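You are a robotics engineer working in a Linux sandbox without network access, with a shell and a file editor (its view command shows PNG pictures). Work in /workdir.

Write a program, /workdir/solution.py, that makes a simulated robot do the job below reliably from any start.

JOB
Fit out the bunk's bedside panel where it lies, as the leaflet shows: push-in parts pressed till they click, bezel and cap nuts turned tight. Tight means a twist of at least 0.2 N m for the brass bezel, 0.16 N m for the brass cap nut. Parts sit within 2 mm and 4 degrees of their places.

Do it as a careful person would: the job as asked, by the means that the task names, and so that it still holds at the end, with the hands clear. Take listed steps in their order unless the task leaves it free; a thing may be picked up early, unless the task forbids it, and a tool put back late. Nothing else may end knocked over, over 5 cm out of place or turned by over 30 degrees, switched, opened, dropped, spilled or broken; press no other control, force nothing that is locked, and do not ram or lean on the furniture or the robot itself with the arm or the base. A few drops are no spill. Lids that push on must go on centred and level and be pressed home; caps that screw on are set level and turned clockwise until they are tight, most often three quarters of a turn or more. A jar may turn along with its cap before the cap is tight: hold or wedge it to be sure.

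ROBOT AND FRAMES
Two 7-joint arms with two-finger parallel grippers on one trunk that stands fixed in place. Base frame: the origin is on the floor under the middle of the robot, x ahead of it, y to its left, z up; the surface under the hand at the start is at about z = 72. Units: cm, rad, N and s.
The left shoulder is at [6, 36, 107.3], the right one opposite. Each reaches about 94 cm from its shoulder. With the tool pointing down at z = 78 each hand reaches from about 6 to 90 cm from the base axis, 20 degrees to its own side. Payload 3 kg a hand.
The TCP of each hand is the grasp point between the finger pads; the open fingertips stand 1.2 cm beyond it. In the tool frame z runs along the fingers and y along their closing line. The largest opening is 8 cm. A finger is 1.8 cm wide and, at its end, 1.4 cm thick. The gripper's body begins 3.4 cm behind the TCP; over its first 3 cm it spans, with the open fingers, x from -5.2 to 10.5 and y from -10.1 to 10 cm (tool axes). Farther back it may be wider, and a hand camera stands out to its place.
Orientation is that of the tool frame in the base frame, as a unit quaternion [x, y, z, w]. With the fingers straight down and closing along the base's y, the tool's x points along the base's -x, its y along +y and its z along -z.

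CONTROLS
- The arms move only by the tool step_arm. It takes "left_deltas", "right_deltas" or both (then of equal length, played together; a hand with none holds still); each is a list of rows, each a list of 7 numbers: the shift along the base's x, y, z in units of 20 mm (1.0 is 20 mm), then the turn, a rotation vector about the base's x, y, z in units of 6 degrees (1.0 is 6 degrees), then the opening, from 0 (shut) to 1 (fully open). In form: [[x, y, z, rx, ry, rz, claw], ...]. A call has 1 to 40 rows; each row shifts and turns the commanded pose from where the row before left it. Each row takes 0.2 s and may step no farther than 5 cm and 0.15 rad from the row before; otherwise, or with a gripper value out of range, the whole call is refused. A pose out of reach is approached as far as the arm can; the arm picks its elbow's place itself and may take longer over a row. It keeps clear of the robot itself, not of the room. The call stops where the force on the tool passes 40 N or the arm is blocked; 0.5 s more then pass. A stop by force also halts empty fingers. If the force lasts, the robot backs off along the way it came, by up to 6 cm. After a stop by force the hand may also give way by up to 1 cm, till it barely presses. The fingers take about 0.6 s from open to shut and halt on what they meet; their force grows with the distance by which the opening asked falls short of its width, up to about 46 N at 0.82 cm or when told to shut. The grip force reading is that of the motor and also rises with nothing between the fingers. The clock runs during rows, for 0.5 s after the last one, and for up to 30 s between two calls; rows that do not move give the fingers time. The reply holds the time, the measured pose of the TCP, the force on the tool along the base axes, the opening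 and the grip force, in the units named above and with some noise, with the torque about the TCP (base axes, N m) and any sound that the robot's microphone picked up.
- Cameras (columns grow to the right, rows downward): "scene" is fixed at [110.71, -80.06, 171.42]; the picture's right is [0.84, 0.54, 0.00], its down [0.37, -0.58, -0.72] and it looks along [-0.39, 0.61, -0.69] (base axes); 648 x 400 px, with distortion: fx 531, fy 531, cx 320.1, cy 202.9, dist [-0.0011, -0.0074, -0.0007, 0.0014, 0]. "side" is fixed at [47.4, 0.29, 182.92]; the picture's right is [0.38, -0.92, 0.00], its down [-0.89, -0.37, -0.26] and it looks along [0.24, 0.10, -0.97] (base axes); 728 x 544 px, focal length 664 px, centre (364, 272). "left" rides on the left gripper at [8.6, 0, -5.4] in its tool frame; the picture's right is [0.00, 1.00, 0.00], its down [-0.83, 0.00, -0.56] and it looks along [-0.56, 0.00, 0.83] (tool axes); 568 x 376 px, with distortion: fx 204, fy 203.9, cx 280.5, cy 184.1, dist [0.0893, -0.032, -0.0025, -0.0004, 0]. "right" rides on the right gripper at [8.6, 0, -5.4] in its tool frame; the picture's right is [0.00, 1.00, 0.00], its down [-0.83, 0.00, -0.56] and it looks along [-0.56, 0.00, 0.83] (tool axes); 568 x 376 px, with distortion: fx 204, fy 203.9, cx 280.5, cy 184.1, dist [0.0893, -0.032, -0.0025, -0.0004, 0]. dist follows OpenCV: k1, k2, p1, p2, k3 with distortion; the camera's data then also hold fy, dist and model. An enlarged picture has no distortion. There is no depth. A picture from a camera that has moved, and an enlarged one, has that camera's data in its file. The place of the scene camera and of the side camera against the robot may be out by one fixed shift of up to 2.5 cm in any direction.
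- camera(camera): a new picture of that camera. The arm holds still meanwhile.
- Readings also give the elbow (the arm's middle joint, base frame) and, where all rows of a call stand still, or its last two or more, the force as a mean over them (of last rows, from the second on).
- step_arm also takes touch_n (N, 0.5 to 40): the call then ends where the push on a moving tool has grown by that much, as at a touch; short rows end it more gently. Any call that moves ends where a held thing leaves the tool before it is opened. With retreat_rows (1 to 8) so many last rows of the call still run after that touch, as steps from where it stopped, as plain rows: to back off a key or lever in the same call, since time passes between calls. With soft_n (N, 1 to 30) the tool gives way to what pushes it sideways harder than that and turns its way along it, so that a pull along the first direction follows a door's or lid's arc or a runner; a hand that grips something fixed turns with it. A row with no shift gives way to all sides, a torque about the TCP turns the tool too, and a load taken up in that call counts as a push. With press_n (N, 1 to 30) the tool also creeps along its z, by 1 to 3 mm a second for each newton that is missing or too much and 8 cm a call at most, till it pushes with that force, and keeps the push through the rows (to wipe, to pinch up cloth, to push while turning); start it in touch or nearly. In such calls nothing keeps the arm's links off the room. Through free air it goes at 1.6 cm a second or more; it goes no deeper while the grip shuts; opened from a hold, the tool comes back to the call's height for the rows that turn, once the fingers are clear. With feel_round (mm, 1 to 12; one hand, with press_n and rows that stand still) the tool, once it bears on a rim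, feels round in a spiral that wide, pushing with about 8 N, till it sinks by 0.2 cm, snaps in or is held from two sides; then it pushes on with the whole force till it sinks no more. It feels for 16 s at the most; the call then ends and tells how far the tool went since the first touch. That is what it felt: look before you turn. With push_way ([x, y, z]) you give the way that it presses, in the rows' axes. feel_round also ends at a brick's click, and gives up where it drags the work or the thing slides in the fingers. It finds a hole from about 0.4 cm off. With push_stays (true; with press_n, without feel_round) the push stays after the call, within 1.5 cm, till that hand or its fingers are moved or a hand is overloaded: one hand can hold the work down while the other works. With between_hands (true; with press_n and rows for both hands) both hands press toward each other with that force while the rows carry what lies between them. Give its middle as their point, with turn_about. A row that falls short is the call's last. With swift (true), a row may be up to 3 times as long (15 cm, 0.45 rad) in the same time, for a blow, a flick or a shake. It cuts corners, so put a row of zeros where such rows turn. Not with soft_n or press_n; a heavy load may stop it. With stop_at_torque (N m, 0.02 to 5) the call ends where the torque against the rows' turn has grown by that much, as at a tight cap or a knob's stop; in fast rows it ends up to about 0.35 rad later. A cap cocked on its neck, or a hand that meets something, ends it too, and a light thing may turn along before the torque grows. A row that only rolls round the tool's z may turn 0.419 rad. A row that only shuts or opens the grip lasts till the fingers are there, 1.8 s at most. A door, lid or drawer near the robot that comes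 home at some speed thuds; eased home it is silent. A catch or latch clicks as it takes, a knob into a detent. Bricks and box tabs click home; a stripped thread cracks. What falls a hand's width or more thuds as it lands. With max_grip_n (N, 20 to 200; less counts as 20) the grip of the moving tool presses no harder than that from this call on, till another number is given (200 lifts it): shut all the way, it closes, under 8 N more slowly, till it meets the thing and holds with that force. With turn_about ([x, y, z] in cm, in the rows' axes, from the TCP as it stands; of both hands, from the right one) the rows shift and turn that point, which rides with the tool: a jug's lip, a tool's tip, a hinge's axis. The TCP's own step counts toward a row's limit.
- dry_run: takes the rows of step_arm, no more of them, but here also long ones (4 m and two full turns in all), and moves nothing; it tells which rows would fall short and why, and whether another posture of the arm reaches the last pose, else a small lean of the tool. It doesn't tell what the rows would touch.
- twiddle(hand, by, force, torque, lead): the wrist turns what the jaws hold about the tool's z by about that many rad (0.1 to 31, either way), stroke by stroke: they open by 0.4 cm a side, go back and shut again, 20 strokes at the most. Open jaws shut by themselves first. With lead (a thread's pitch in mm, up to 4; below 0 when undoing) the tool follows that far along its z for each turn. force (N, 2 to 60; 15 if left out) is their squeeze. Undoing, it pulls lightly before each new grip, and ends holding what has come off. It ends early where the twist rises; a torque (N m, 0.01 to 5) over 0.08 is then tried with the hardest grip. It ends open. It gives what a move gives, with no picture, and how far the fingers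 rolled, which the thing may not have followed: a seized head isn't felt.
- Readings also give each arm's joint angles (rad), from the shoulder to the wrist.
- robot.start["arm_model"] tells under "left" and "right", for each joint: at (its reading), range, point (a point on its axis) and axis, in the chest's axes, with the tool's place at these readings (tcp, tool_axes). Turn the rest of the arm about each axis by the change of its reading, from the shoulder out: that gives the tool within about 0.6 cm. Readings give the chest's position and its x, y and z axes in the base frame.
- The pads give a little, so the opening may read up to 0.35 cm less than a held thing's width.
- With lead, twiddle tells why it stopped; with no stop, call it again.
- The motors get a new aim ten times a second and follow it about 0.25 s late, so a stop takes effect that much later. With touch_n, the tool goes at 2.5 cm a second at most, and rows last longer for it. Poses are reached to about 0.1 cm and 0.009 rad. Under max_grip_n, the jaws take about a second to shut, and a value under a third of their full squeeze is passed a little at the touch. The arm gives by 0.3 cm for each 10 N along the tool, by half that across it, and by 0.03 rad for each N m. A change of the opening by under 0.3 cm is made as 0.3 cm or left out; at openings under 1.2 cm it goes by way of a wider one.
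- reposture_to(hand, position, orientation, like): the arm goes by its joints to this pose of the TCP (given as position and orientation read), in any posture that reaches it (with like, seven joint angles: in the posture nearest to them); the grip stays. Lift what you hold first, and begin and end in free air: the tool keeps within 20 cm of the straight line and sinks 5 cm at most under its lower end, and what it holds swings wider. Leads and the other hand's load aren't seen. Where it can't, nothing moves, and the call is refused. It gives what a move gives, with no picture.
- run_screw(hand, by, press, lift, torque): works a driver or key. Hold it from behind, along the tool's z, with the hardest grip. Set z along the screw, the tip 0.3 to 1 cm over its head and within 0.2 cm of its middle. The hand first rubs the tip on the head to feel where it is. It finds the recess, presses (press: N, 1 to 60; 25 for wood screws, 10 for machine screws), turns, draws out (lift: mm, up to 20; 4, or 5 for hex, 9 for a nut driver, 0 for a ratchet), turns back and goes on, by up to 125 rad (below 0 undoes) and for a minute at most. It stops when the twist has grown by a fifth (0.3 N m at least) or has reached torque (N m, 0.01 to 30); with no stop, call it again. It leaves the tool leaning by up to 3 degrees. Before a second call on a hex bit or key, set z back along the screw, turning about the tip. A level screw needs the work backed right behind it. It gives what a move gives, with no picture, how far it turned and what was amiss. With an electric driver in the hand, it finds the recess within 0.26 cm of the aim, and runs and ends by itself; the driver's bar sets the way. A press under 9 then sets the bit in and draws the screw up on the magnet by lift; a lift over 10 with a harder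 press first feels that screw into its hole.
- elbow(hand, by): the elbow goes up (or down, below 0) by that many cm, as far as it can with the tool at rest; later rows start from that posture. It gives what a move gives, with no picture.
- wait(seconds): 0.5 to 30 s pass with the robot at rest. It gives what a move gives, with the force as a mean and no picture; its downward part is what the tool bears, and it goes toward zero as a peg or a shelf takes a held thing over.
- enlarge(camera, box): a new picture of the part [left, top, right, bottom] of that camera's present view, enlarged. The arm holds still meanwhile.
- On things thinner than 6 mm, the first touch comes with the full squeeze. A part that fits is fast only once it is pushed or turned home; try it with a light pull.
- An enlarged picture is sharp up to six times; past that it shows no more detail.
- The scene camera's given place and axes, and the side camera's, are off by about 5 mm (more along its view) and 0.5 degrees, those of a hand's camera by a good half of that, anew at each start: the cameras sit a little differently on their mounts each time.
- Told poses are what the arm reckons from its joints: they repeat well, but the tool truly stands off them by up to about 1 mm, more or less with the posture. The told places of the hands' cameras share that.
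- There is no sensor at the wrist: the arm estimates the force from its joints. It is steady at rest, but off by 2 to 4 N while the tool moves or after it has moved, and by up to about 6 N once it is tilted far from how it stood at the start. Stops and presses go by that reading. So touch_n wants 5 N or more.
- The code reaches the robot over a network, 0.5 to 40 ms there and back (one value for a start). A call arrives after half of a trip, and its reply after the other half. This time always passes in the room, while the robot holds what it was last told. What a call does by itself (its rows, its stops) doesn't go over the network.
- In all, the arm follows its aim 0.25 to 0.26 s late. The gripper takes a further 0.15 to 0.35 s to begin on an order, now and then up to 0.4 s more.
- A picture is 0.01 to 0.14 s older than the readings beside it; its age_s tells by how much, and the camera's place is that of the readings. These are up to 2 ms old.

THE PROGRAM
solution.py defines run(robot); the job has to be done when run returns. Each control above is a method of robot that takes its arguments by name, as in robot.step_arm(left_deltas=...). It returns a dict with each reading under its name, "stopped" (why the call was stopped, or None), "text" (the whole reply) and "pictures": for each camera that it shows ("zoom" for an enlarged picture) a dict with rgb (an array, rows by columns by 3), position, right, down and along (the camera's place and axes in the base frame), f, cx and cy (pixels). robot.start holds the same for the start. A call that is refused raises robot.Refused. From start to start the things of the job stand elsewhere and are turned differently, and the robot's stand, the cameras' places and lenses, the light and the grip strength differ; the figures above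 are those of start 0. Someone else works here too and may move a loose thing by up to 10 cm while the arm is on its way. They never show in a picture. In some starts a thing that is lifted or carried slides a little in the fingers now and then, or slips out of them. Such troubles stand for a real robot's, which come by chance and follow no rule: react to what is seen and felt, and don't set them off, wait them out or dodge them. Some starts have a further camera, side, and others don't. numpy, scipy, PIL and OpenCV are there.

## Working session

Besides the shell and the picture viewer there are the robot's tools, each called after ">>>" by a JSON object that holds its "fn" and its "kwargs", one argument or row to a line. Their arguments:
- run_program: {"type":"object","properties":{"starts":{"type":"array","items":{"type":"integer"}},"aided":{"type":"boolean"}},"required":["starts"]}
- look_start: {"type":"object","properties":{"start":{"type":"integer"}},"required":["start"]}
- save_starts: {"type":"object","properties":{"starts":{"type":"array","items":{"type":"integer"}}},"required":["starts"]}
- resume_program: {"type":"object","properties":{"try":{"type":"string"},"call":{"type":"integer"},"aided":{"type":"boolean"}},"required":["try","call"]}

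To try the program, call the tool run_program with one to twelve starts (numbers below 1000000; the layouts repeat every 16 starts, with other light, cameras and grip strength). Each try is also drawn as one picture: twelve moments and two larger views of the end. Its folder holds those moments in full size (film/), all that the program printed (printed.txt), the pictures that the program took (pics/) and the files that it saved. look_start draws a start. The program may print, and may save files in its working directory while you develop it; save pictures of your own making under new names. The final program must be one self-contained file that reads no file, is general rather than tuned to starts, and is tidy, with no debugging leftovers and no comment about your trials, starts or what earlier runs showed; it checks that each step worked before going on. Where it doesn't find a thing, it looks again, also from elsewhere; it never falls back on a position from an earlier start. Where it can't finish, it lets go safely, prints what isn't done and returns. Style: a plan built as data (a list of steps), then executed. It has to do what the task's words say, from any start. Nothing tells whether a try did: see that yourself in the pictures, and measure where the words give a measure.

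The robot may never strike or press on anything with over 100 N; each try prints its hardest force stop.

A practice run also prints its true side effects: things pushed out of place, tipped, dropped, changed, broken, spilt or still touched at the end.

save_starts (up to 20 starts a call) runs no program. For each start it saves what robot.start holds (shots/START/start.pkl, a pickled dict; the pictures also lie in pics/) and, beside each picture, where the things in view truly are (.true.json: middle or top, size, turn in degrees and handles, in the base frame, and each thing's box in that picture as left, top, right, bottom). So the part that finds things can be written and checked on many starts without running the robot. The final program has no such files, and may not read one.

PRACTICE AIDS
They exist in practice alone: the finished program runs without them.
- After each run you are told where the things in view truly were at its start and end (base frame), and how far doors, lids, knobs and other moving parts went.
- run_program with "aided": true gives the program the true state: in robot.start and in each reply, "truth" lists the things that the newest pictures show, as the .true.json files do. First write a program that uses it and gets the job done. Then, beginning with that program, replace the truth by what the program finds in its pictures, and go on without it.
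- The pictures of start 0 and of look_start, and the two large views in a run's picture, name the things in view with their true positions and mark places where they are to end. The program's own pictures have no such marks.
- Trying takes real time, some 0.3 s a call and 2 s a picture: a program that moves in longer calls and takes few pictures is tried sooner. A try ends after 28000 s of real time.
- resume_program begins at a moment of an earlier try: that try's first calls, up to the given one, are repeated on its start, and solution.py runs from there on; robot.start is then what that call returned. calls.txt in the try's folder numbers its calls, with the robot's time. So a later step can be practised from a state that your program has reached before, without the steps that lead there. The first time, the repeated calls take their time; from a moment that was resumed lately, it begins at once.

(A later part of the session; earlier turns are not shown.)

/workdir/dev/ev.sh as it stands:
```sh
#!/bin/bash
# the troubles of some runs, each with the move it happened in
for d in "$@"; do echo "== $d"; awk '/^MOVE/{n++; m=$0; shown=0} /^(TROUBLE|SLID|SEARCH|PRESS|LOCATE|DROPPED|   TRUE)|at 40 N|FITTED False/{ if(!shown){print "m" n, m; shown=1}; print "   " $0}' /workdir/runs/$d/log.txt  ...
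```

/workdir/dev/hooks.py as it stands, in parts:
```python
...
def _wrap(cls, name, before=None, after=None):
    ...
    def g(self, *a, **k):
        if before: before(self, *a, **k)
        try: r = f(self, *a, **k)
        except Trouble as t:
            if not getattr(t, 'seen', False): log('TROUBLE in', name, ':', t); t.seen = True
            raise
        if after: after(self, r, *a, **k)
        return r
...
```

>>> {"fn": "run_program", "kwargs": {
  "starts": [25,33,47,35,52,54,56,59]
}}

```text
start 25: the program ran to its end; ended at 1589 s after 707 calls; force stops 0; side effects: none; picture: runs/033_start25/film.png
truly, at the start (base frame, cm): opal lens middle [91.7, 24.6, 72.6], turned -176.0 degrees; ledge board middle [83.4, 23.5, 74.9], turned -90.0 degrees; book bar middle [55.1, -6.4, 72.5], turned -102.0 degrees; light can middle [78.7, 40.5, 73.9], turned -103.0 degrees; lamp module middle [62.1, 27.1, 73.4], turned 116.0 degrees; brass bezel middle [65.0, 36.9, 73.5], turned -101.0 degrees; mounting frame middle [56.6, -35.1, 73.7], turned -91.0 degrees; rocker insert middle [75.9, -60.5, 72.8], turned -18.0 degrees; charging insert middle [92.9, -36.1, 73.0], turned -144.0 degrees; dimmer insert middle [83.7, -53.4, 73.2], turned -38.0 degrees; switch cover middle [65.0, -39.5, 72.6], turned -94.0 degrees; dimmer knob middle [75.0, -50.3, 72.8], turned -61.0 degrees; left ledge bracket middle [75.9, 28.5, 76.7], turned -90.0 degrees; brass cap nut middle [73.7, -45.2, 72.9], turned -99.0 degrees; right ledge bracket middle [75.9, 18.5, 76.7], turned -90.0 degrees; brass cap nut middle [65.0, -29.9, 72.9], turned 68.0 degrees
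truly, at the end (base frame, cm): opal lens middle [76.9, 2.1, 77.5], turned -152.0 degrees; ledge board middle [63.2, -3.3, 77.6], turned 90.0 degrees; book bar middle [67.2, -3.5, 80.6], turned -90.0 degrees; light can middle [76.9, 2.1, 74.6], turned 112.0 degrees; lamp module middle [76.9, 2.1, 76.1], turned 149.0 degrees; brass bezel middle [76.9, 2.1, 76.9], turned 114.0 degrees; mounting frame middle [77.5, -17.4, 74.2], turned -90.0 degrees; rocker insert middle [77.5, -14.4, 75.4], turned -89.0 degrees; charging insert middle [77.5, -17.2, 75.4], turned -90.0 degrees; dimmer insert middle [77.5, -20.3, 75.9], turned -90.0 degrees; switch cover middle [77.5, -17.4, 75.7], turned -90.0 degrees; dimmer knob middle [77.5, -20.3, 77.6], turned -76.0 degrees; left ledge bracket middle [65.2, 6.6, 78.0], turned -90.0 degrees; brass cap nut middle [67.2, 6.6, 82.0], turned -32.0 degrees; right ledge bracket middle [65.2, -13.4, 78.0], turned -90.0 degrees; brass cap nut middle [67.2, -13.4, 82.0], turned 74.0 degrees
The panel is fitted out.
calls 707 pics 154 cpu 212 {'MOVE': 28, 'TROUBLE': 0, 'SEARCH': 0, 'LOCATE': 0, 'SLID': 0, 'PRESS': 0, 'heard: pop': 0, 'at 40 N': 0}

start 33: the program ran to its end; ended at 1900 s after 814 calls; force stops 1, the hardest at 41 N; side effects: none; picture: runs/033_start33/film.png
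truly, at the start (base frame, cm): opal lens middle [58.5, 49.0, 72.6], turned -79.0 degrees; ledge board middle [83.4, 48.5, 74.9], turned -90.0 degrees; book bar middle [55.5, 16.1, 72.5], turned -84.0 degrees; light can middle [61.8, 40.4, 73.9], turned -118.0 degrees; lamp module middle [67.8, 55.6, 73.4], turned 9.0 degrees; brass bezel middle [93.2, 45.5, 73.5], turned 28.0 degrees; mounting frame middle [57.5, -14.7, 73.7], turned 84.0 degrees; rocker insert middle [65.1, -35.4, 72.8], turned 107.0 degrees; charging insert middle [73.0, -19.3, 73.0], turned 87.0 degrees; dimmer insert middle [64.4, -29.3, 73.2], turned -94.0 degrees; switch cover middle [68.6, -9.4, 72.6], turned -122.0 degrees; dimmer knob middle [64.3, -20.4, 72.8], turned 38.0 degrees; left ledge bracket middle [75.9, 53.5, 76.7], turned -90.0 degrees; brass cap nut middle [69.0, -25.6, 72.9], turned -91.0 degrees; right ledge bracket middle [75.9, 43.5, 76.7], turned -90.0 degrees; brass cap nut middle [59.7, -4.9, 72.9], turned -109.0 degrees
truly, at the end (base frame, cm): opal lens middle [76.9, 27.1, 77.4], turned 64.0 degrees; ledge board middle [63.1, 21.5, 77.6], turned 90.0 degrees; book bar middle [67.2, 21.5, 80.6], turned -90.0 degrees; light can middle [76.9, 27.0, 74.6], turned -176.0 degrees; lamp module middle [76.9, 27.0, 76.1], turned 27.0 degrees; brass bezel middle [76.9, 27.0, 76.9], turned -27.0 degrees; mounting frame middle [77.4, 7.6, 74.2], turned -90.0 degrees; rocker insert middle [77.4, 10.6, 75.4], turned 90.0 degrees; charging insert middle [77.4, 7.8, 75.4], turned -90.0 degrees; dimmer insert middle [77.4, 4.7, 75.9], turned -90.0 degrees; switch cover middle [77.4, 7.6, 75.7], turned -90.0 degrees; dimmer knob middle [77.4, 4.7, 77.6], turned -69.0 degrees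; left ledge bracket middle [65.2, 31.6, 78.0], turned -90.0 degrees; brass cap nut middle [67.2, 11.6, 82.0], turned -130.0 degrees; right ledge bracket middle [65.2, 11.6, 78.0], turned -90.0 degrees; brass cap nut middle [67.2, 31.6, 82.0], turned -76.0 degrees
The panel is fitted out.
calls 814 pics 186 cpu 280 {'MOVE': 30, 'TROUBLE': 3, 'SEARCH': 1, 'LOCATE': 4, 'SLID': 0, 'PRESS': 3, 'heard: pop': 1, 'at 40 N': 0}

start 47: the program ran to its end; ended at 1582 s after 682 calls; force stops 0; side effects: none; picture: runs/033_start47/film.png
truly, at the start (base frame, cm): opal lens middle [60.8, 40.8, 72.6], turned 168.0 degrees; ledge board middle [83.4, 33.5, 74.9], turned -90.0 degrees; book bar middle [56.0, -2.7, 72.5], turned -82.0 degrees; light can middle [60.4, 51.9, 73.9], turned -115.0 degrees; lamp module middle [68.0, 39.9, 73.4], turned -25.0 degrees; brass bezel middle [59.1, 29.6, 73.5], turned 32.0 degrees; mounting frame middle [57.5, -28.3, 73.7], turned -170.0 degrees; rocker insert middle [56.6, -44.7, 72.8], turned 36.0 degrees; charging insert middle [70.0, -24.5, 73.0], turned -59.0 degrees; dimmer insert middle [58.5, -39.0, 73.2], turned 179.0 degrees; switch cover middle [90.7, -28.3, 72.6], turned 104.0 degrees; dimmer knob middle [53.3, -19.1, 72.8], turned 67.0 degrees; left ledge bracket middle [75.9, 38.5, 76.7], turned -90.0 degrees; brass cap nut middle [82.3, -37.1, 72.9], turned -91.0 degrees; right ledge bracket middle [75.9, 28.5, 76.7], turned -90.0 degrees; brass cap nut middle [74.8, -49.5, 72.9], turned 152.0 degrees
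truly, at the end (base frame, cm): opal lens middle [76.9, 12.1, 77.4], turned 69.0 degrees; ledge board middle [63.1, 6.7, 77.6], turned -90.0 degrees; book bar middle [67.2, 6.6, 80.6], turned -90.0 degrees; light can middle [76.9, 12.1, 74.6], turned 87.0 degrees; lamp module middle [76.9, 12.1, 76.1], turned 127.0 degrees; brass bezel middle [76.9, 12.1, 76.9], turned 163.0 degrees; mounting frame middle [77.4, -7.4, 74.2], turned -90.0 degrees; rocker insert middle [77.4, -4.4, 75.4], turned -90.0 degrees; charging insert middle [77.4, -7.2, 75.4], turned -90.0 degrees; dimmer insert middle [77.4, -10.3, 75.9], turned -90.0 degrees; switch cover middle [77.4, -7.4, 75.7], turned -90.0 degrees; dimmer knob middle [77.4, -10.3, 77.6], turned 54.0 degrees; left ledge bracket middle [65.2, 16.6, 78.0], turned -90.0 degrees; brass cap nut middle [67.2, -3.4, 82.0], turned -144.0 degrees; right ledge bracket middle [65.2, -3.4, 78.0], turned -90.0 degrees; brass cap nut middle [67.2, 16.6, 82.0], turned -113.0 degrees
The panel is fitted out.
calls 682 pics 157 cpu 189 {'MOVE': 26, 'TROUBLE': 0, 'SEARCH': 0, 'LOCATE': 0, 'SLID': 0, 'PRESS': 0, 'heard: pop': 1, 'at 40 N': 0}

start 35: the program ran to its end; ended at 1849 s after 814 calls; force stops 0; side effects: none; picture: runs/033_start35/film.png
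truly, at the start (base frame, cm): opal lens middle [56.2, 27.2, 72.6], turned 78.0 degrees; ledge board middle [83.4, 23.5, 74.9], turned -90.0 degrees; book bar middle [54.8, -14.4, 72.5], turned 79.0 degrees; light can middle [57.8, 15.5, 73.9], turned -173.0 degrees; lamp module middle [66.1, 30.7, 73.4], turned -17.0 degrees; brass bezel middle [67.3, 22.8, 73.5], turned -81.0 degrees; mounting frame middle [65.9, -60.9, 73.7], turned -1.0 degrees; rocker insert middle [92.7, -45.9, 72.8], turned -9.0 degrees; charging insert middle [85.2, -48.8, 73.0], turned -100.0 degrees; dimmer insert middle [88.2, -35.2, 73.2], turned -159.0 degrees; switch cover middle [63.3, -36.9, 72.6], turned -87.0 degrees; dimmer knob middle [87.5, -43.2, 72.8], turned -88.0 degrees; left ledge bracket middle [75.9, 28.5, 76.7], turned -90.0 degrees; brass cap nut middle [59.3, -49.0, 72.9], turned -91.0 degrees; right ledge bracket middle [75.9, 18.5, 76.7], turned -90.0 degrees; brass cap nut middle [54.3, -33.8, 72.9], turned 109.0 degrees
truly, at the end (base frame, cm): opal lens middle [76.9, 2.0, 77.5], turned 0.0 degrees; ledge board middle [63.3, -3.6, 77.6], turned -90.0 degrees; book bar middle [67.3, -3.5, 80.6], turned 90.0 degrees; light can middle [77.0, 2.0, 74.6], turned 82.0 degrees; lamp module middle [77.0, 2.0, 76.1], turned -151.0 degrees; brass bezel middle [77.0, 2.0, 76.9], turned 152.0 degrees; mounting frame middle [77.6, -17.4, 74.2], turned -90.0 degrees; rocker insert middle [77.6, -14.4, 75.4], turned -90.0 degrees; charging insert middle [77.6, -17.2, 75.4], turned -90.0 degrees; dimmer insert middle [77.6, -20.3, 75.9], turned -90.0 degrees; switch cover middle [77.6, -17.4, 75.7], turned -90.0 degrees; dimmer knob middle [77.6, -20.3, 77.6], turned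 -119.0 degrees; left ledge bracket middle [65.3, 6.5, 78.0], turned -90.0 degrees; brass cap nut middle [67.3, 6.5, 82.0], turned -174.0 degrees; right ledge bracket middle [65.3, -13.5, 78.0], turned -90.0 degrees; brass cap nut middle [67.3, -13.5, 82.0], turned 58.0 degrees
The panel is fitted out.
calls 814 pics 181 cpu 354 {'MOVE': 30, 'TROUBLE': 1, 'SEARCH': 1, 'LOCATE': 2, 'SLID': 4, 'PRESS': 3, 'heard: pop': 1, 'at 40 N': 0}

start 52: the program ran to its end; ended at 1994 s after 849 calls; force stops 0; side effects: none; picture: runs/033_start52/film.png
truly, at the start (base frame, cm): opal lens middle [65.0, 32.4, 72.6], turned -151.0 degrees; ledge board middle [83.4, 38.5, 74.9], turned -90.0 degrees; book bar middle [56.2, 3.2, 72.5], turned -94.0 degrees; light can middle [55.3, 35.4, 73.9], turned 91.0 degrees; lamp module middle [54.7, 24.8, 73.4], turned -133.0 degrees; brass bezel middle [70.0, 54.1, 73.5], turned -57.0 degrees; mounting frame middle [80.2, -41.1, 73.7], turned 83.0 degrees; rocker insert middle [62.1, -30.0, 72.8], turned 47.0 degrees; charging insert middle [70.4, -43.3, 73.0], turned -5.0 degrees; dimmer insert middle [60.4, -35.7, 73.2], turned 107.0 degrees; switch cover middle [70.5, -21.4, 72.6], turned 3.0 degrees; dimmer knob middle [71.6, -29.5, 72.8], turned -53.0 degrees; left ledge bracket middle [75.9, 43.5, 76.7], turned -90.0 degrees; brass cap nut middle [57.3, -14.2, 72.9], turned 9.0 degrees; right ledge bracket middle [75.9, 33.5, 76.7], turned -90.0 degrees; brass cap nut middle [69.9, -14.9, 72.9], turned 32.0 degrees
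truly, at the end (base frame, cm): opal lens middle [76.9, 17.0, 77.4], turned -156.0 degrees; ledge board middle [63.2, 11.7, 77.6], turned -90.0 degrees; book bar middle [67.2, 11.5, 80.6], turned -90.0 degrees; light can middle [76.9, 17.0, 74.6], turned -165.0 degrees; lamp module middle [76.9, 17.0, 76.1], turned -106.0 degrees; brass bezel middle [76.9, 17.0, 76.9], turned 102.0 degrees; mounting frame middle [77.4, -2.5, 74.2], turned -90.0 degrees; rocker insert middle [77.4, 0.5, 75.4], turned -90.0 degrees; charging insert middle [77.4, -2.3, 75.4], turned -90.0 degrees; dimmer insert middle [77.4, -5.4, 75.9], turned -90.0 degrees; switch cover middle [77.4, -2.5, 75.7], turned -90.0 degrees; dimmer knob middle [77.4, -5.4, 77.6], turned -83.0 degrees; left ledge bracket middle [65.2, 21.5, 78.0], turned -90.0 degrees; brass cap nut middle [67.2, 21.5, 82.0], turned -169.0 degrees; right ledge bracket middle [65.2, 1.5, 78.0], turned -90.0 degrees; brass cap nut middle [67.2, 1.5, 82.0], turned 21.0 degrees
The panel is fitted out.
calls 849 pics 191 cpu 351 {'MOVE': 35, 'TROUBLE': 3, 'SEARCH': 0, 'LOCATE': 3, 'SLID': 2, 'PRESS': 0, 'heard: pop': 0, 'at 40 N': 0}

start 54: the program ran to its end; ended at 2098 s after 932 calls; force stops 2, the hardest at 48 N; side effects: none; picture: runs/033_start54/film.png
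truly, at the start (base frame, cm): opal lens middle [64.3, 16.3, 72.6], turned 153.0 degrees; ledge board middle [83.4, 18.5, 74.9], turned -90.0 degrees; book bar middle [55.2, -10.4, 72.5], turned -86.0 degrees; light can middle [54.2, 8.3, 73.9], turned -56.0 degrees; lamp module middle [65.6, 29.3, 73.4], turned -40.0 degrees; brass bezel middle [57.7, 27.6, 73.5], turned -98.0 degrees; mounting frame middle [63.1, -41.9, 73.7], turned -68.0 degrees; rocker insert middle [89.5, -56.0, 72.8], turned -111.0 degrees; charging insert middle [56.0, -42.2, 73.0], turned 77.0 degrees; dimmer insert middle [86.6, -25.6, 73.2], turned 62.0 degrees; switch cover middle [72.7, -43.8, 72.6], turned -100.0 degrees; dimmer knob middle [56.3, -49.0, 72.8], turned -178.0 degrees; left ledge bracket middle [75.9, 23.5, 76.7], turned -90.0 degrees; brass cap nut middle [89.0, -41.0, 72.9], turned -131.0 degrees; right ledge bracket middle [75.9, 13.5, 76.7], turned -90.0 degrees; brass cap nut middle [60.8, -66.4, 72.9], turned -38.0 degrees
truly, at the end (base frame, cm): opal lens middle [76.9, -3.0, 77.4], turned -1.0 degrees; ledge board middle [63.2, -8.3, 77.6], turned -90.0 degrees; book bar middle [67.2, -8.3, 80.6], turned -90.0 degrees; light can middle [76.9, -2.9, 74.6], turned -147.0 degrees; lamp module middle [76.9, -2.9, 76.1], turned -43.0 degrees; brass bezel middle [76.9, -2.9, 76.9], turned 144.0 degrees; mounting frame middle [77.4, -22.4, 74.2], turned -90.0 degrees; rocker insert middle [77.4, -19.4, 75.4], turned -90.0 degrees; charging insert middle [77.4, -22.2, 75.4], turned -90.0 degrees; dimmer insert middle [77.4, -25.3, 75.9], turned -180.0 degrees; switch cover middle [77.4, -22.4, 75.7], turned -90.0 degrees; dimmer knob middle [77.4, -25.3, 77.6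], turned -130.0 degrees; left ledge bracket middle [65.2, 1.6, 78.0], turned -90.0 degrees; brass cap nut middle [67.2, -18.4, 82.0], turned -118.0 degrees; right ledge bracket middle [65.2, -18.4, 78.0], turned -90.0 degrees; brass cap nut middle [67.2, 1.6, 82.0], turned 45.0 degrees
The panel is fitted out.
calls 932 pics 212 cpu 337 {'MOVE': 35, 'TROUBLE': 6, 'SEARCH': 3, 'LOCATE': 4, 'SLID': 0, 'PRESS': 5, 'heard: pop': 1, 'at 40 N': 0}

start 56: the program ran to its end; ended at 1800 s after 747 calls; force stops 0; side effects: bed peg on the floor; picture: runs/033_start56/film.png
truly, at the start (base frame, cm): opal lens middle [67.4, 41.2, 72.6], turned -117.0 degrees; ledge board middle [83.4, 33.5, 74.9], turned -90.0 degrees; book bar middle [56.2, 14.3, 72.5], turned 84.0 degrees; light can middle [62.6, 33.2, 73.9], turned -91.0 degrees; lamp module middle [62.7, 49.6, 73.4], turned 60.0 degrees; brass bezel middle [93.4, 41.1, 73.5], turned 11.0 degrees; mounting frame middle [57.0, -29.1, 73.7], turned -100.0 degrees; rocker insert middle [69.6, -33.0, 72.8], turned -86.0 degrees; charging insert middle [57.1, -16.3, 73.0], turned -80.0 degrees; dimmer insert middle [86.5, -23.0, 73.2], turned -137.0 degrees; switch cover middle [71.8, -47.3, 72.6], turned 106.0 degrees; dimmer knob middle [63.5, -35.9, 72.8], turned -129.0 degrees; left ledge bracket middle [75.9, 38.5, 76.7], turned -90.0 degrees; brass cap nut middle [69.0, -21.9, 72.9], turned -124.0 degrees; right ledge bracket middle [75.9, 28.5, 76.7], turned -90.0 degrees; brass cap nut middle [92.5, -34.2, 72.9], turned -155.0 degrees
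truly, at the end (base frame, cm): opal lens middle [76.9, 12.0, 77.4], turned 66.0 degrees; ledge board middle [63.2, 6.7, 77.6], turned -90.0 degrees; book bar middle [67.2, 6.6, 80.6], turned 90.0 degrees; light can middle [77.0, 12.0, 74.6], turned 35.0 degrees; lamp module middle [77.0, 12.0, 76.1], turned 96.0 degrees; brass bezel middle [77.0, 12.0, 76.9], turned 170.0 degrees; mounting frame middle [77.4, -7.5, 74.2], turned -90.0 degrees; rocker insert middle [77.4, -4.5, 75.4], turned -91.0 degrees; charging insert middle [77.4, -7.3, 75.4], turned -90.0 degrees; dimmer insert middle [77.4, -10.4, 75.9], turned -90.0 degrees; switch cover middle [77.4, -7.5, 75.7], turned -90.0 degrees; dimmer knob middle [77.4, -10.4, 77.6], turned -125.0 degrees; left ledge bracket middle [65.2, 16.5, 78.0], turned -90.0 degrees; brass cap nut middle [67.2, 16.5, 82.0], turned -14.0 degrees; right ledge bracket middle [65.2, -3.5, 78.0], turned -90.0 degrees; brass cap nut middle [67.2, -3.5, 82.0], turned -60.0 degrees
Stopped, because row 1 steps farther than a row can; nothing moved. Not fitted: peg, peg.
calls 746 pics 169 cpu 208 {'MOVE': 27, 'TROUBLE': 1, 'SEARCH': 1, 'LOCATE': 0, 'SLID': 1, 'PRESS': 1, 'heard: pop': 2, 'at 40 N': 0}

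start 59: the program ran to its end; ended at 1743 s after 731 calls; force stops 0; side effects: none; picture: runs/033_start59/film.png
truly, at the start (base frame, cm): opal lens middle [64.6, 19.3, 72.6], turned -106.0 degrees; ledge board middle [83.4, 28.5, 74.9], turned -90.0 degrees; book bar middle [56.9, 2.1, 72.5], turned -81.0 degrees; light can middle [56.5, 21.4, 73.9], turned 80.0 degrees; lamp module middle [66.2, 28.6, 73.4], turned -56.0 degrees; brass bezel middle [65.4, 43.2, 73.5], turned 24.0 degrees; mounting frame middle [59.6, -30.5, 73.7], turned -86.0 degrees; rocker insert middle [64.9, -56.6, 72.8], turned -16.0 degrees; charging insert middle [56.0, -47.9, 73.0], turned -21.0 degrees; dimmer insert middle [61.1, -40.8, 73.2], turned -97.0 degrees; switch cover middle [83.8, -47.5, 72.6], turned -41.0 degrees; dimmer knob middle [72.0, -48.9, 72.8], turned 174.0 degrees; left ledge bracket middle [75.9, 33.5, 76.7], turned -90.0 degrees; brass cap nut middle [57.8, -18.3, 72.9], turned -15.0 degrees; right ledge bracket middle [75.9, 23.5, 76.7], turned -90.0 degrees; brass cap nut middle [72.2, -43.6, 72.9], turned -16.0 degrees
truly, at the end (base frame, cm): opal lens middle [76.9, 7.1, 77.4], turned 68.0 degrees; ledge board middle [63.2, 1.7, 77.6], turned -90.0 degrees; book bar middle [67.1, 1.6, 80.6], turned -90.0 degrees; light can middle [76.9, 7.1, 74.6], turned 124.0 degrees; lamp module middle [76.9, 7.1, 76.1], turned 110.0 degrees; brass bezel middle [76.9, 7.1, 76.9], turned -170.0 degrees; mounting frame middle [77.4, -12.4, 74.2], turned -90.0 degrees; rocker insert middle [77.4, -9.4, 75.4], turned -90.0 degrees; charging insert middle [77.4, -12.3, 75.4], turned -90.0 degrees; dimmer insert middle [77.4, -15.3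, 75.9], turned -90.0 degrees; switch cover middle [77.4, -12.4, 75.7], turned -90.0 degrees; dimmer knob middle [77.4, -15.3, 77.6], turned 148.0 degrees; left ledge bracket middle [65.2, 11.6, 78.0], turned -90.0 degrees; brass cap nut middle [67.2, 11.6, 82.0], turned -117.0 degrees; right ledge bracket middle [65.2, -8.4, 78.0], turned -90.0 degrees; brass cap nut middle [67.2, -8.5, 82.0], turned 22.0 degrees
The panel is fitted out.
calls 731 pics 163 cpu 219 {'MOVE': 28, 'TROUBLE': 1, 'SEARCH': 1, 'LOCATE': 1, 'SLID': 1, 'PRESS': 1, 'heard: pop': 3, 'at 40 N': 0}
```

```bash
cd /workdir; N=30 W=170 dev/ev.sh 033_start56 033_start33 033_start35 033_start52 033_start54 033_start59 | sed 's/ g\[[^|]*|/ /; s/ y[-0-9.]* t[-0-9.]* r[-0-9.]*//g; s/TROUBLE in//; s/ v\[[^]]*\]//; s/ x-*[0-9]* z-*[0-9]* score[^ ]*//'; awk '/^MOVE/{n++} n==27' runs/033_start56/log.txt | sed 's/ M\[[^]]*\]//; s/  */ /g; s/the commanded pose.*//' | cut -c1-170 | head -32
```

```text
== 033_start56
m12 MOVE lamp module l  [62.74 49.48 74.98] -> SEAT [76.99 11.9 77.73] cost 6.3
 SLID lamp module [ 0.02 -0.01 0.51] [ 0.01 0.87 -0. ]
m17 MOVE brass bezel l  [70.4 9.47 76.73] -> SEAT [76.99 11.9 77.13] cost 5.7
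 PRESS opal lens
m27 MOVE peg r  [ 80.01 -30.42 78.59] -> SEAT [65.78 -8.59 79.93] cost 6.2
 SEARCH peg
  find : the peg is nowhere to be seen
== 033_start33
m1 MOVE peg r  [84. -6.95 74.98] -> DRAG [ 84.61 -10.4 74.98] cost 16.3 ROUGH
 LOCATE peg -> [84.27 -9.17 72.96] up[ 0.98 -0.17 0.05] cover0.75 q0.79 9.7s
m2 MOVE mounting frame l  [ 58.14 -10.21 75.83] -> SEAT [77.36 2.77 76.33] cost 9.9
 PRESS mounting frame
m4 MOVE rocker insert r  [ 65.27 -35.75 73.63] -> put [63.46 -0.31 76.88] cost 12.1
  carry :  5 (right hand): the held thing left the tool; 
 LOCATE rocker insert -> [ 64.58 -32.92 73.59] up[-0. 0. 1.] cover0.85 q0.79 9.2s
m19 MOVE ledge board l  [83.55 45.85 75.83] -> SEAT [63.25 23.97 78.58] cost 5.2
 PRESS ledge board
 PRESS ledge board
m20 MOVE book bar r  [56.5 7.05 73.52] -> SEAT [67.26 12.48 81.68] cost 11.6
  seated : the right arm fell short of a pose
 SEARCH book bar
 LOCATE book bar -> [67.14 21.55 80.71] up[ 0. -0.02 1. ] cover0.57 q0.84 9.1s
m28 MOVE peg r  [ 65.77 -20.96 73.74] -> block [ 79.86 -16.04 76.37] cost 13.8
  enter :  1 (right hand): the held thing left the tool; 
 LOCATE peg -> [ 67.96 -21.48 72.94] up[0.97 0.23 0.06] cover0.77 q0.76 9.0s
== 033_start35
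m6 MOVE charging insert r  [ 85.68 -48.8 75.38] -> DRAG [ 83.68 -48.8 75.38] cost 11.7 ROUGH
 LOCATE charging insert -> [ 83.2 -48.84 73.05] up[1. 0. 0.] cover0.98 q0.87 8.5s
m18 MOVE left ledge bracket l  [77.05 28.68 78.29] -> SEAT [65.25 6.6 79.54] cost 4.7
  sight : the left ledge bracket is not where it was
 SEARCH left ledge bracket
 LOCATE left ledge bracket -> [75.84 28.64 76.59] up[-0. -0. 1.] cover0.72 q0.83 8.4s
m21 MOVE ledge board l  [84.46 25.92 76.59] -> SEAT [63.25 -0.9 79.34] cost 5.5
 SLID ledge board [ 0.04 -0.01 -0.25] [-0.17 1.2 -0.29]
 SLID ledge board [ 0.17 -0.03 -0.24] [-0.15 1.01 -0.03]
 PRESS ledge board
 PRESS ledge board
 PRESS ledge board
 FITTED False
m22 MOVE ledge board r  [63.46 -5.11 80.01] -> SEAT [63.25 -5.9 77.54] cost 5.1
 SLID ledge board [ 0.4 0. -0.31] [ 0.03 1.11 -0.02]
 SLID ledge board [ 0.64 -0. -0.27] [ 0.11 16.54 -0.14]
== 033_start52
m2 MOVE light can l  [55.31 35.41 76.05] -> SEAT [76.99 17.03 76.79] cost 6.3
 SLID light can [-0.02 -0.01 0.65] [ 0.03 -0.23 0. ]
m12 MOVE lamp module l  [63.59 22.51 77.81] -> put [62.56 -1.89 77.09] cost 12.6
  sight : the lamp module is not where it was
 LOCATE lamp module -> [62.97 22.93 77.18] up[-0.78 0.63 -0. ] cover0.41 q0.87 8.0s
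m14 MOVE lamp module l  [63.05 -1.46 78.17] -> SEAT [76.99 17.03 77.79] cost 6.1
  carry :  2 (left hand): the held thing left the tool; 
 LOCATE lamp module -> [64.34 -1.83 76.53] up[0.01 0. 1. ] cover0.69 q0.86 7.5s
m20 MOVE left ledge bracket l  [75.89 43.46 78.34] -> SEAT [65.24 21.53 79.59] cost 4.7
 SLID left ledge bracket [0.01 0.01 0.6 ] [ 0.07 -1.08 -0.04]
m27 MOVE brass cap nut r  [ 58.8 -22.5 73.84] -> put [ 63.14 -10.05 76.79] cost 12.8
  sight : the brass cap nut is not where it was
 LOCATE brass cap nut -> [ 58.13 -22.67 73.24] up[0.62 0.78 0.1 ] cover0.88 q0.87 7.2s
== 033_start54
m8 MOVE charging insert r  [ 70.56 -29.59 78.56] -> SEAT [ 77.54 -22.32 77.22] cost 5.4
 PRESS charging insert
m9 MOVE dimmer insert r  [ 66.16 -51.41 74.13] -> put [ 70.55 -29.99 76.97] cost 11.5
  sight : the dimmer insert is not where it was
 LOCATE dimmer insert -> [ 66.04 -51.45 73.3 ] up[ 1. 0.01 -0. ] cover0.58 q0.84 8.4s
m11 MOVE dimmer insert r  [ 70.59 -29.53 78.42] -> SEAT [ 77.54 -25.43 77.22] cost 5.3
  enter :  4 (right hand): the held thing left the tool; 
 SEARCH dimmer insert
 LOCATE dimmer insert -> [ 72.63 -28.4 77.16] up[-0. 0.01 1. ] cover0.38 q0.83 8.3s
m13 MOVE lamp module l  [65.71 29.25 74.63] -> SEAT [77.04 -3.03 77.37] cost 9.9
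 PRESS lamp module
m14 MOVE switch cover r  [ 72.6 -45.29 73.68] -> SEAT [ 77.54 -24.03 76.87] cost 6.6
 PRESS switch cover
 PRESS switch cover
 PRESS switch cover
 FITTED False
  next_move : there is no way to grip the switch cover
 SEARCH switch cover
m15 MOVE switch cover r  [ 78.07 -22.48 77.49] -> put [ 66.06 -51.54 74.3 ] cost 12.0 ROUGH
  carry : the switch cover was not gripped
 LOCATE switch cover -> [ 78.54 -22.42 76.33] up[-0. -0.25 0.97] cover0.78 q0.88 9.0s
  next_move : there is no way to grip the switch cover
 SEARCH switch cover
m33 MOVE peg r  [ 65.71 -52.13 73.84] -> block [ 79.72 -41.25 76.49] cost 13.7
  enter :  2 (right hand): the held thing left the tool; 
 LOCATE peg -> [ 67.59 -49.07 73.01] up[ 1. -0. 0.06] cover0.83 q0.74 10.6s
== 033_start59
m1 MOVE mounting frame r  [ 59.7 -30.5 75.97] -> SEAT [ 77.51 -12.47 76.48] cost 5.7
  enter :  9 (right hand): the held thing left the tool; 
 SEARCH mounting frame
 LOCATE mounting frame -> [ 70.31 -25.23 75.48] up[-0.35 -0.18 0.92] cover0.91 q0.78 8.5s
m2 MOVE mounting frame r  [ 70.29 -26.15 77.64] -> SEAT [ 77.51 -12.47 76.48] cost 7.3
 SLID mounting frame [ 0.01 -0.04 0.55] [ 0.06 -0.6 -0.1 ]
m16 MOVE brass bezel l  [65.46 43.13 73.73] -> SEAT [77.01 7.03 77.18] cost 6.0
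 PRESS opal lens
MOVE peg r g[0. 0. 6.3] w2.20 | [ 80.01 -30.42 78.59] y14.9 t0.0 r0.0 -> SEAT [65.78 -8.59 79.93] y75.0 t-0.0 r-0.0 cost 6.2
 #673 1658s r step14 -> [ 80.01 -30.38 85.61] y14.9 t0.2 r-0.1 w7.96 F[-1. -0.6 -1.5] 
 #674 v144 r zoom4.8 
 fit ['peg'] views[144] shift[-0.03 -0.05 0.03] turn[ 0.05 0.1 -0. ] q0.92 len877 
 #675 1660s r step2 -> [ 80.06 -30.49 85.65] y14.9 t-0.1 r0.0 w5.58 F[-1.2 -0.4 -0.7] 
 #676 1661s r step3 -> [ 79.93 -30.45 80.73] y14.9 t-0.3 r0.0 w3.57 F[-1.1 0.3 1.1] 
 #677 v145 r zoom3.7 
 fit ['peg'] views[145] shift[ 0.02 -0.02 0.01] turn[-0. 0.04 0. ] q0.90 len923 
 #678 1663s r step2 -> [ 80. -30.57 80.5 ] y14.9 t0.3 r0.4 w3.16 F[-0.8 -0.2 0.6] 
 #679 1664s r step4 {'touch_n': 10} -> [ 80.02 -30.46 78.67] y15.1 t-0.2 r0.0 w3.16 F[-0.3 0.9 1.5] 
 #680 1666s r step4 {'max_grip_n': 20} -> [ 80.03 -30.45 78.66] y15.1 t-0.2 r0.0 w2.07 F[ 0. -0.2 1.1] 
 #681 1667s r step2 -> [ 80.02 -30.43 81.14] y15.1 t-0.2 r0.0 w2.07 F[-0.1 0. -0.7] 
 #682 1668s r step2 -> [ 79.96 -30.46 82.82] y14.9 t-0.5 r0.1 w2.07 F[-0.2 0.5 -1.2] 
 #683 1671s r step11 -> [65.85 -8.57 84.19] y75.0 t0.3 r-0.2 w2.07 F[-0.7 -0.2 0.2] 
 #684 v146 r zoom2.4 
 fit ['peg'] views[146] shift[-0.04 -0.04 -0.04] turn[ 0.06 -0.25 -0. ] q0.79 len640 
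 fit ['peg'] views[146] shift[ 0.04 -0.04 -0.11] turn[ 0.07 -1. -0. ] q0.83 len639 
 fit ['panel', 'mounting frame'] views[146] shift[-0.01 0.08 0. ] turn[-0. 0. -0.04] q0.84 len2375 
 #685 1673s r step2 -> [65.69 -8.5 81.9 ] y74.9 t-0.3 r0.1 w2.07 F[ 0.1 -0.2 -0.1] 
 #686 v147 r zoom2.6 
 fit ['peg'] views[147] shift[ 0.04 -0.03 0.01] turn[-0. -0.17 0. ] q0.77 len700 
 fit ['peg'] views[147] shift[ 0.1 -0.03 -0.04] turn[-0.01 -0.6 0. ] q0.79 len698 
 fit ['panel', 'mounting frame'] views[147] shift[ 0.01 -0.01 0. ] turn[ 0. 0. -0.12] q0.76 len1473 
 #687 1674s r step2 -> [65.78 -8.52 81.7 ] y74.9 t-0.3 r0.1 w2.07 F[ 0.1 -0.1 -0.4] 
 #688 1676s r step6 {'touch_n': 8} -> [65.69 -8.44 80.12] y74.9 t-0.4 r0.2 w1.73 F[-0.7 0.6 0.9] stopped in row 5 (right hand): the held thing left the tool; 
 entered [-6.24 -9.89 -1.22] tilt0.1 room True home [65.72 -8.48 79.94] y74.8 t-0.4 r0.1
 #689 1676s r step2 {'max_grip_n': 200} -> [65.72 -8.43 80.16] y74.9 t-0.3 r0.1 w0.00 F[-0.7 0.6 0.5] 
 #690 1679s r step9 {'press_n': 20, 'push_way': [0, 0, -1], 'soft_n': 6} -> [65.93 -8.16 78.14] y75.5 t3.1 r-0.9 w0.00 F[-1.9 0.8 15.8] 
 #691 1684s r step21 {'press_n': 25, 'push_way': [0, 0, -1], 'soft_n': 6} -> [66.17 -8.25 77.47] y74.6 t10.3 r1.1 w0.00 F[ 5.9 2.8 25.2] 
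Stopped, because row 1 steps farther than a row can; nothing moved. Not fitted: peg, peg.
RECOVER
 #692 1686s r step10 -> [66.16 -8.26 77.47] y74.7 t10.3 r1.1 w0.00 F[ 5.7 2.7 24.9] 
```

```bash
cd /workdir && cat dev/seg.sh; f(){ awk -v a=$2 '/^MOVE/{n++} n==a' runs/$1/log.txt | sed 's/ M\[[^]]*\]//; s/  */ /g; s/the commanded pose.*//; s/, .push_way.: \[0, 0, -1\]//; s/, .soft_n.: .//' | cut -c1-150; }; f 033_start54 14 | sed -n '11,44p'; echo; f 033_start35 21 | sed -n '11,42p'
```

```text
#!/bin/bash
# seg.sh run 'pattern' before after [width]: the log round the first match
n=$(grep -n -m1 "$2" runs/$1/log.txt | cut -d: -f1); sed -n "$((n-$3>0?n-$3:1)),$((n+$4))p" runs/$1/log.txt | sed "s/ M\[[^]]*\]//; s/'push_way': \[0, 0, -1\]//; s/  */ /g; s/the commanded pose.*//" | cut -c1-${5:-220}
 #382 729s r step4 {'max_grip_n': 20} -> [ 72.61 -45.17 73.77] y80.3 t0.5 r0.0 w5.18 F[ 0.1 -1. -0.1] 
 #383 730s r step2 -> [ 72.57 -45.16 76.2 ] y80.3 t0.5 r0.0 w5.18 F[-0.2 -0.1 -1.3] 
 #384 731s r step2 -> [ 72.57 -45.14 78.53] y80.3 t0.5 r0.0 w5.18 F[ 1. 0.7 -2.3] 
 #385 734s r step10 -> [ 77.52 -24.05 82.38] y90.0 t-0.1 r0.1 w5.18 F[-0.5 -0.1 -2. ] 
 #386 735s r step2 -> [ 77.55 -24.06 80.64] y89.8 t-0.1 r0.1 w5.18 F[ 0.1 -0.5 -1.1] 
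 #387 v107 r zoom1.8 
 fit ['switch cover'] views[107] shift[-0. -0. -0.] turn[-0. 0.15 -0.34] q0.88 len2296 
 fit ['switch cover'] views[107] shift[ 0. -0. -0.] turn[-0.01 0.19 -0.37] q0.88 len2296 
 fit ['panel', 'mounting frame'] views[107] shift[-0.08 0.1 -0. ] turn[-0. -0. 0.05] q0.90 len1382 
 #388 736s r step2 -> [ 77.47 -23.84 78.43] y89.9 t0.2 r-0.1 w5.18 F[-0.5 -1.2 -1.2] 
 #389 v108 r zoom1.9 
 fit ['switch cover'] views[108] shift[ 0.01 -0.01 -0. ] turn[ 0. -0.05 0.03] q0.89 len2407 
 fit ['switch cover'] views[108] shift[ 0.01 -0.01 -0. ] turn[ 0. -0.05 0.03] q0.89 len2407 
 fit ['panel', 'mounting frame'] views[108] shift[-0.01 0.02 0. ] turn[ 0. 0. -0.04] q0.81 len1309 
 #390 738s r step2 -> [ 77.42 -23.96 78.14] y89.6 t-0.0 r0.2 w5.18 F[ 0.7 -0.1 -1.4] 
 #391 739s r step4 {'touch_n': 8} -> [ 77.53 -23.89 77.74] y89.6 t0.1 r0.1 w5.18 F[ 0.5 -0.6 -2.5] stopped in row 4 (right hand): TOUCH; 
 #392 742s r step8 {'press_n': 8} -> [ 77.53 -23.89 77.74] y89.6 t0.2 r0.0 w5.18 F[-0.5 -0.8 7.3] 
 #393 743s r step3 {'touch_n': 8} -> [ 77.53 -23.88 77.24] y89.6 t0.1 r0.1 w5.18 F[ 0.2 0.3 -1.1] stopped in row 3 (right hand): TOUCH; 
 entered [ 5.5 -8.88 0.28] tilt0.1 room True home [ 77.44 -23.88 76.96] y89.7 t0.1 r-0.0
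 #394 744s r step2 {'max_grip_n': 200} -> [ 77.53 -23.88 77.23] y89.6 t0.1 r0.1 w5.15 F[ 0.7 0.4 -1.4] 
 #395 746s r step9 {'press_n': 20} -> [ 77.59 -23.89 77.25] y89.6 t0.2 r0.0 w5.15 F[-3.3 0.1 18.2] 
 #396 751s r step21 {'press_n': 25} -> [ 77.61 -23.89 77.26] y89.5 t0.2 r-0.3 w5.15 F[-0.9 -0.8 23.7] 
 #397 756s r step21 {'press_n': 30} -> [ 77.62 -23.85 77.16] y90.0 t0.2 r-0.1 w5.15 F[ 0.7 -0.4 27.6] 
 #398 757s r step7 -> [ 77.58 -23.84 76.38] y90.0 t0.2 r-0.1 w5.18 F[ 4. -0.9 21.7] 
 #399 759s r step6 {'press_n': 3} -> [ 77.58 -23.85 76.38] y90.0 t0.1 r-0.1 w5.18 F[ 1.7 -1.3 3.7] 
 let go at [ 5.54 -8.85 -0.58] tilt0.1
 #400 761s r step3 -> [ 77.59 -23.87 76.39] y90.0 t0.1 r0.1 w6.20 F[ 0.4 -1. -1.9] 
 #401 762s r step2 -> [ 77.42 -23.89 77.78] y90.0 t0.1 r0.1 w6.20 F[ 0.3 -0.6 -1.7] 
 #402 763s r step2 -> [ 77.41 -23.87 79.75] y90.0 t0.1 r-0.1 w6.20 F[-0.3 -1.9 -0.6] 
 #403 764s r step2 -> [ 77.41 -23.87 79.74] y90.0 t0.1 r-0.1 w8.00 F[-0.3 -2. -0.5] 
 #404 v109 r zoom2.0 
 fit ['panel', 'mounting frame'] views[109] shift[-0.08 0.17 0. ] turn[ 0. 0. -0.02] q0.55 len2764 
 fit ['switch cover'] views[109] shift[0.15 0. 0.07] turn[0.22 0.73 0.09] q0.57 len1685 
 fit ['switch cover'] views[109] shift[0.09 0.17 0.67] turn[ 0.04 3.42 -0.28] q0.62 len1485 

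 #515 1025s l step4 {'max_grip_n': 20} -> [83.36 25.98 76.61] y-90.2 t0.2 r0.1 w1.01 F[1.5 2.2 3.7] 
 #516 1026s l step2 -> [83.32 26.01 79.07] y-90.2 t0.2 r0.1 w1.01 F[ 0.3 1.8 -0.1] 
 #517 1027s l step2 -> [83.34 26. 81.15] y-90.2 t0.2 r0.1 w1.01 F[ 0.3 -0.5 1.7] 
 #518 1030s l step14 -> [63.27 -0.85 89.21] y-90.2 t0.2 r0.1 w1.01 F[1.2 1.3 0.7] 
 #519 1031s l step2 -> [63.21 -0.91 87.16] y-90.2 t-0.2 r-0.1 w1.01 F[0.2 0.3 0.7] 
 #520 v132 l zoom1.2 
 fit ['ledge board'] views[132] shift[0.02 0.02 0.01] turn[-0.05 0.17 -0.3 ] q0.49 len680 
 fit ['ledge board'] views[132] shift[ 0.05 -0.01 -0.25] turn[-0.17 1.2 -0.29] q0.66 len692 
SLID ledge board [ 0.04 -0.01 -0.25] [-0.17 1.2 -0.29]
 fit ['panel', 'mounting frame'] views[132] shift[-0.12 0.05 -0. ] turn[ 0. 0. -0.01] q0.73 len2588 
 #521 1032s l step2 -> [63.18 -0.89 84.68] y-90.2 t1.2 r-0.2 w1.01 F[ 0.4 2.4 -0.7] 
 #522 v133 l zoom1.2 
 fit ['ledge board'] views[133] shift[0.03 0.01 0.01] turn[-0.05 -0.15 -0.06] q0.45 len689 
 fit ['ledge board'] views[133] shift[ 0.18 -0.02 -0.24] turn[-0.15 1.01 -0.03] q0.65 len706 
SLID ledge board [ 0.17 -0.03 -0.24] [-0.15 1.01 -0.03]
 fit ['panel', 'mounting frame'] views[133] shift[-0.01 -0.01 -0. ] turn[0. 0. 0.06] q0.75 len2461 
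 #523 1034s l step2 -> [63.15 -1.08 84.21] y-90.2 t2.3 r-0.3 w1.01 F[0.1 2. 0.1] 
 #524 1036s l step15 {'touch_n': 8} -> [63.12 -0.96 82.96] y-90.2 t2.6 r-0.5 w1.01 F[-1.1 2.4 -1.3] stopped in row 6 (left hand): TOUCH; 
 #525 1038s l step8 {'press_n': 8} -> [63.16 -1.02 81.59] y-89.8 t3.0 r-0.6 w1.01 F[0.7 2.7 2.4] 
 #526 1039s l step8 {'touch_n': 8} -> [63.14 -1.05 81. ] y-89.8 t2.9 r-0.7 w1.01 F[-0.1 2. 1.5] stopped in row 3 (left hand): TOUCH; 
 entered [-8.89 5.03 2.14] tilt0.8 room True home [63.14 -1.08 78.88] y-90.3 t2.2 r-0.3
 #527 1040s l step2 {'max_grip_n': 200} -> [63.14 -1.06 81. ] y-89.8 t2.8 r-0.6 w1.01 F[-0.2 1.8 1.2] 
 #528 1043s l step10 {'press_n': 8} -> [63.16 -1.06 81. ] y-89.8 t2.9 r-0.7 w1.01 F[-2. 3.3 6.9] 
 #529 1046s l step10 {'press_n': 8} -> [63.15 -1.07 81. ] y-89.8 t2.8 r-0.4 w1.01 F[0.5 1.4 7.9] 
 #530 1048s l step10 {'press_n': 12} -> [63.17 -1.07 81. ] y-89.8 t2.9 r-0.5 w1.01 F[-2.7 2.3 11.9] 
 #531 1050s l step6 {'press_n': 3} -> [63.14 -1.05 81. ] y-89.8 t2.9 r-0.7 w1.01 F[0.2 1.8 1.2] 
 let go at [-8.89 5.03 2.14] tilt0.8
 #532 1051s l step3 -> [63.15 -1.03 80.96] y-89.8 t2.4 r-0.8 w1.99 F[0.8 0.8 0.2] 
 #533 1052s l step3 -> [63.1 -1.05 84.74] y-89.7 t2.5 r-0.7 w1.99 F[1.8 1.3 1. ] 
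 #534 1053s l step2 -> [63.05 -1.05 86.73] y-89.7 t2.5 r-0.7 w1.99 F[0. 1.3 1.6] 
 #535 1055s l step2 -> [63.08 -1.04 86.8 ] y-89.7 t2.6 r-0.7 w7.95 F[0. 0.7 1.3] 
 #536 1059s l step15 -> [66.11 -3.39 85.6 ] y0.1 t11.9 r-0.2 w7.95 F[0.8 2. 0.1] 
```

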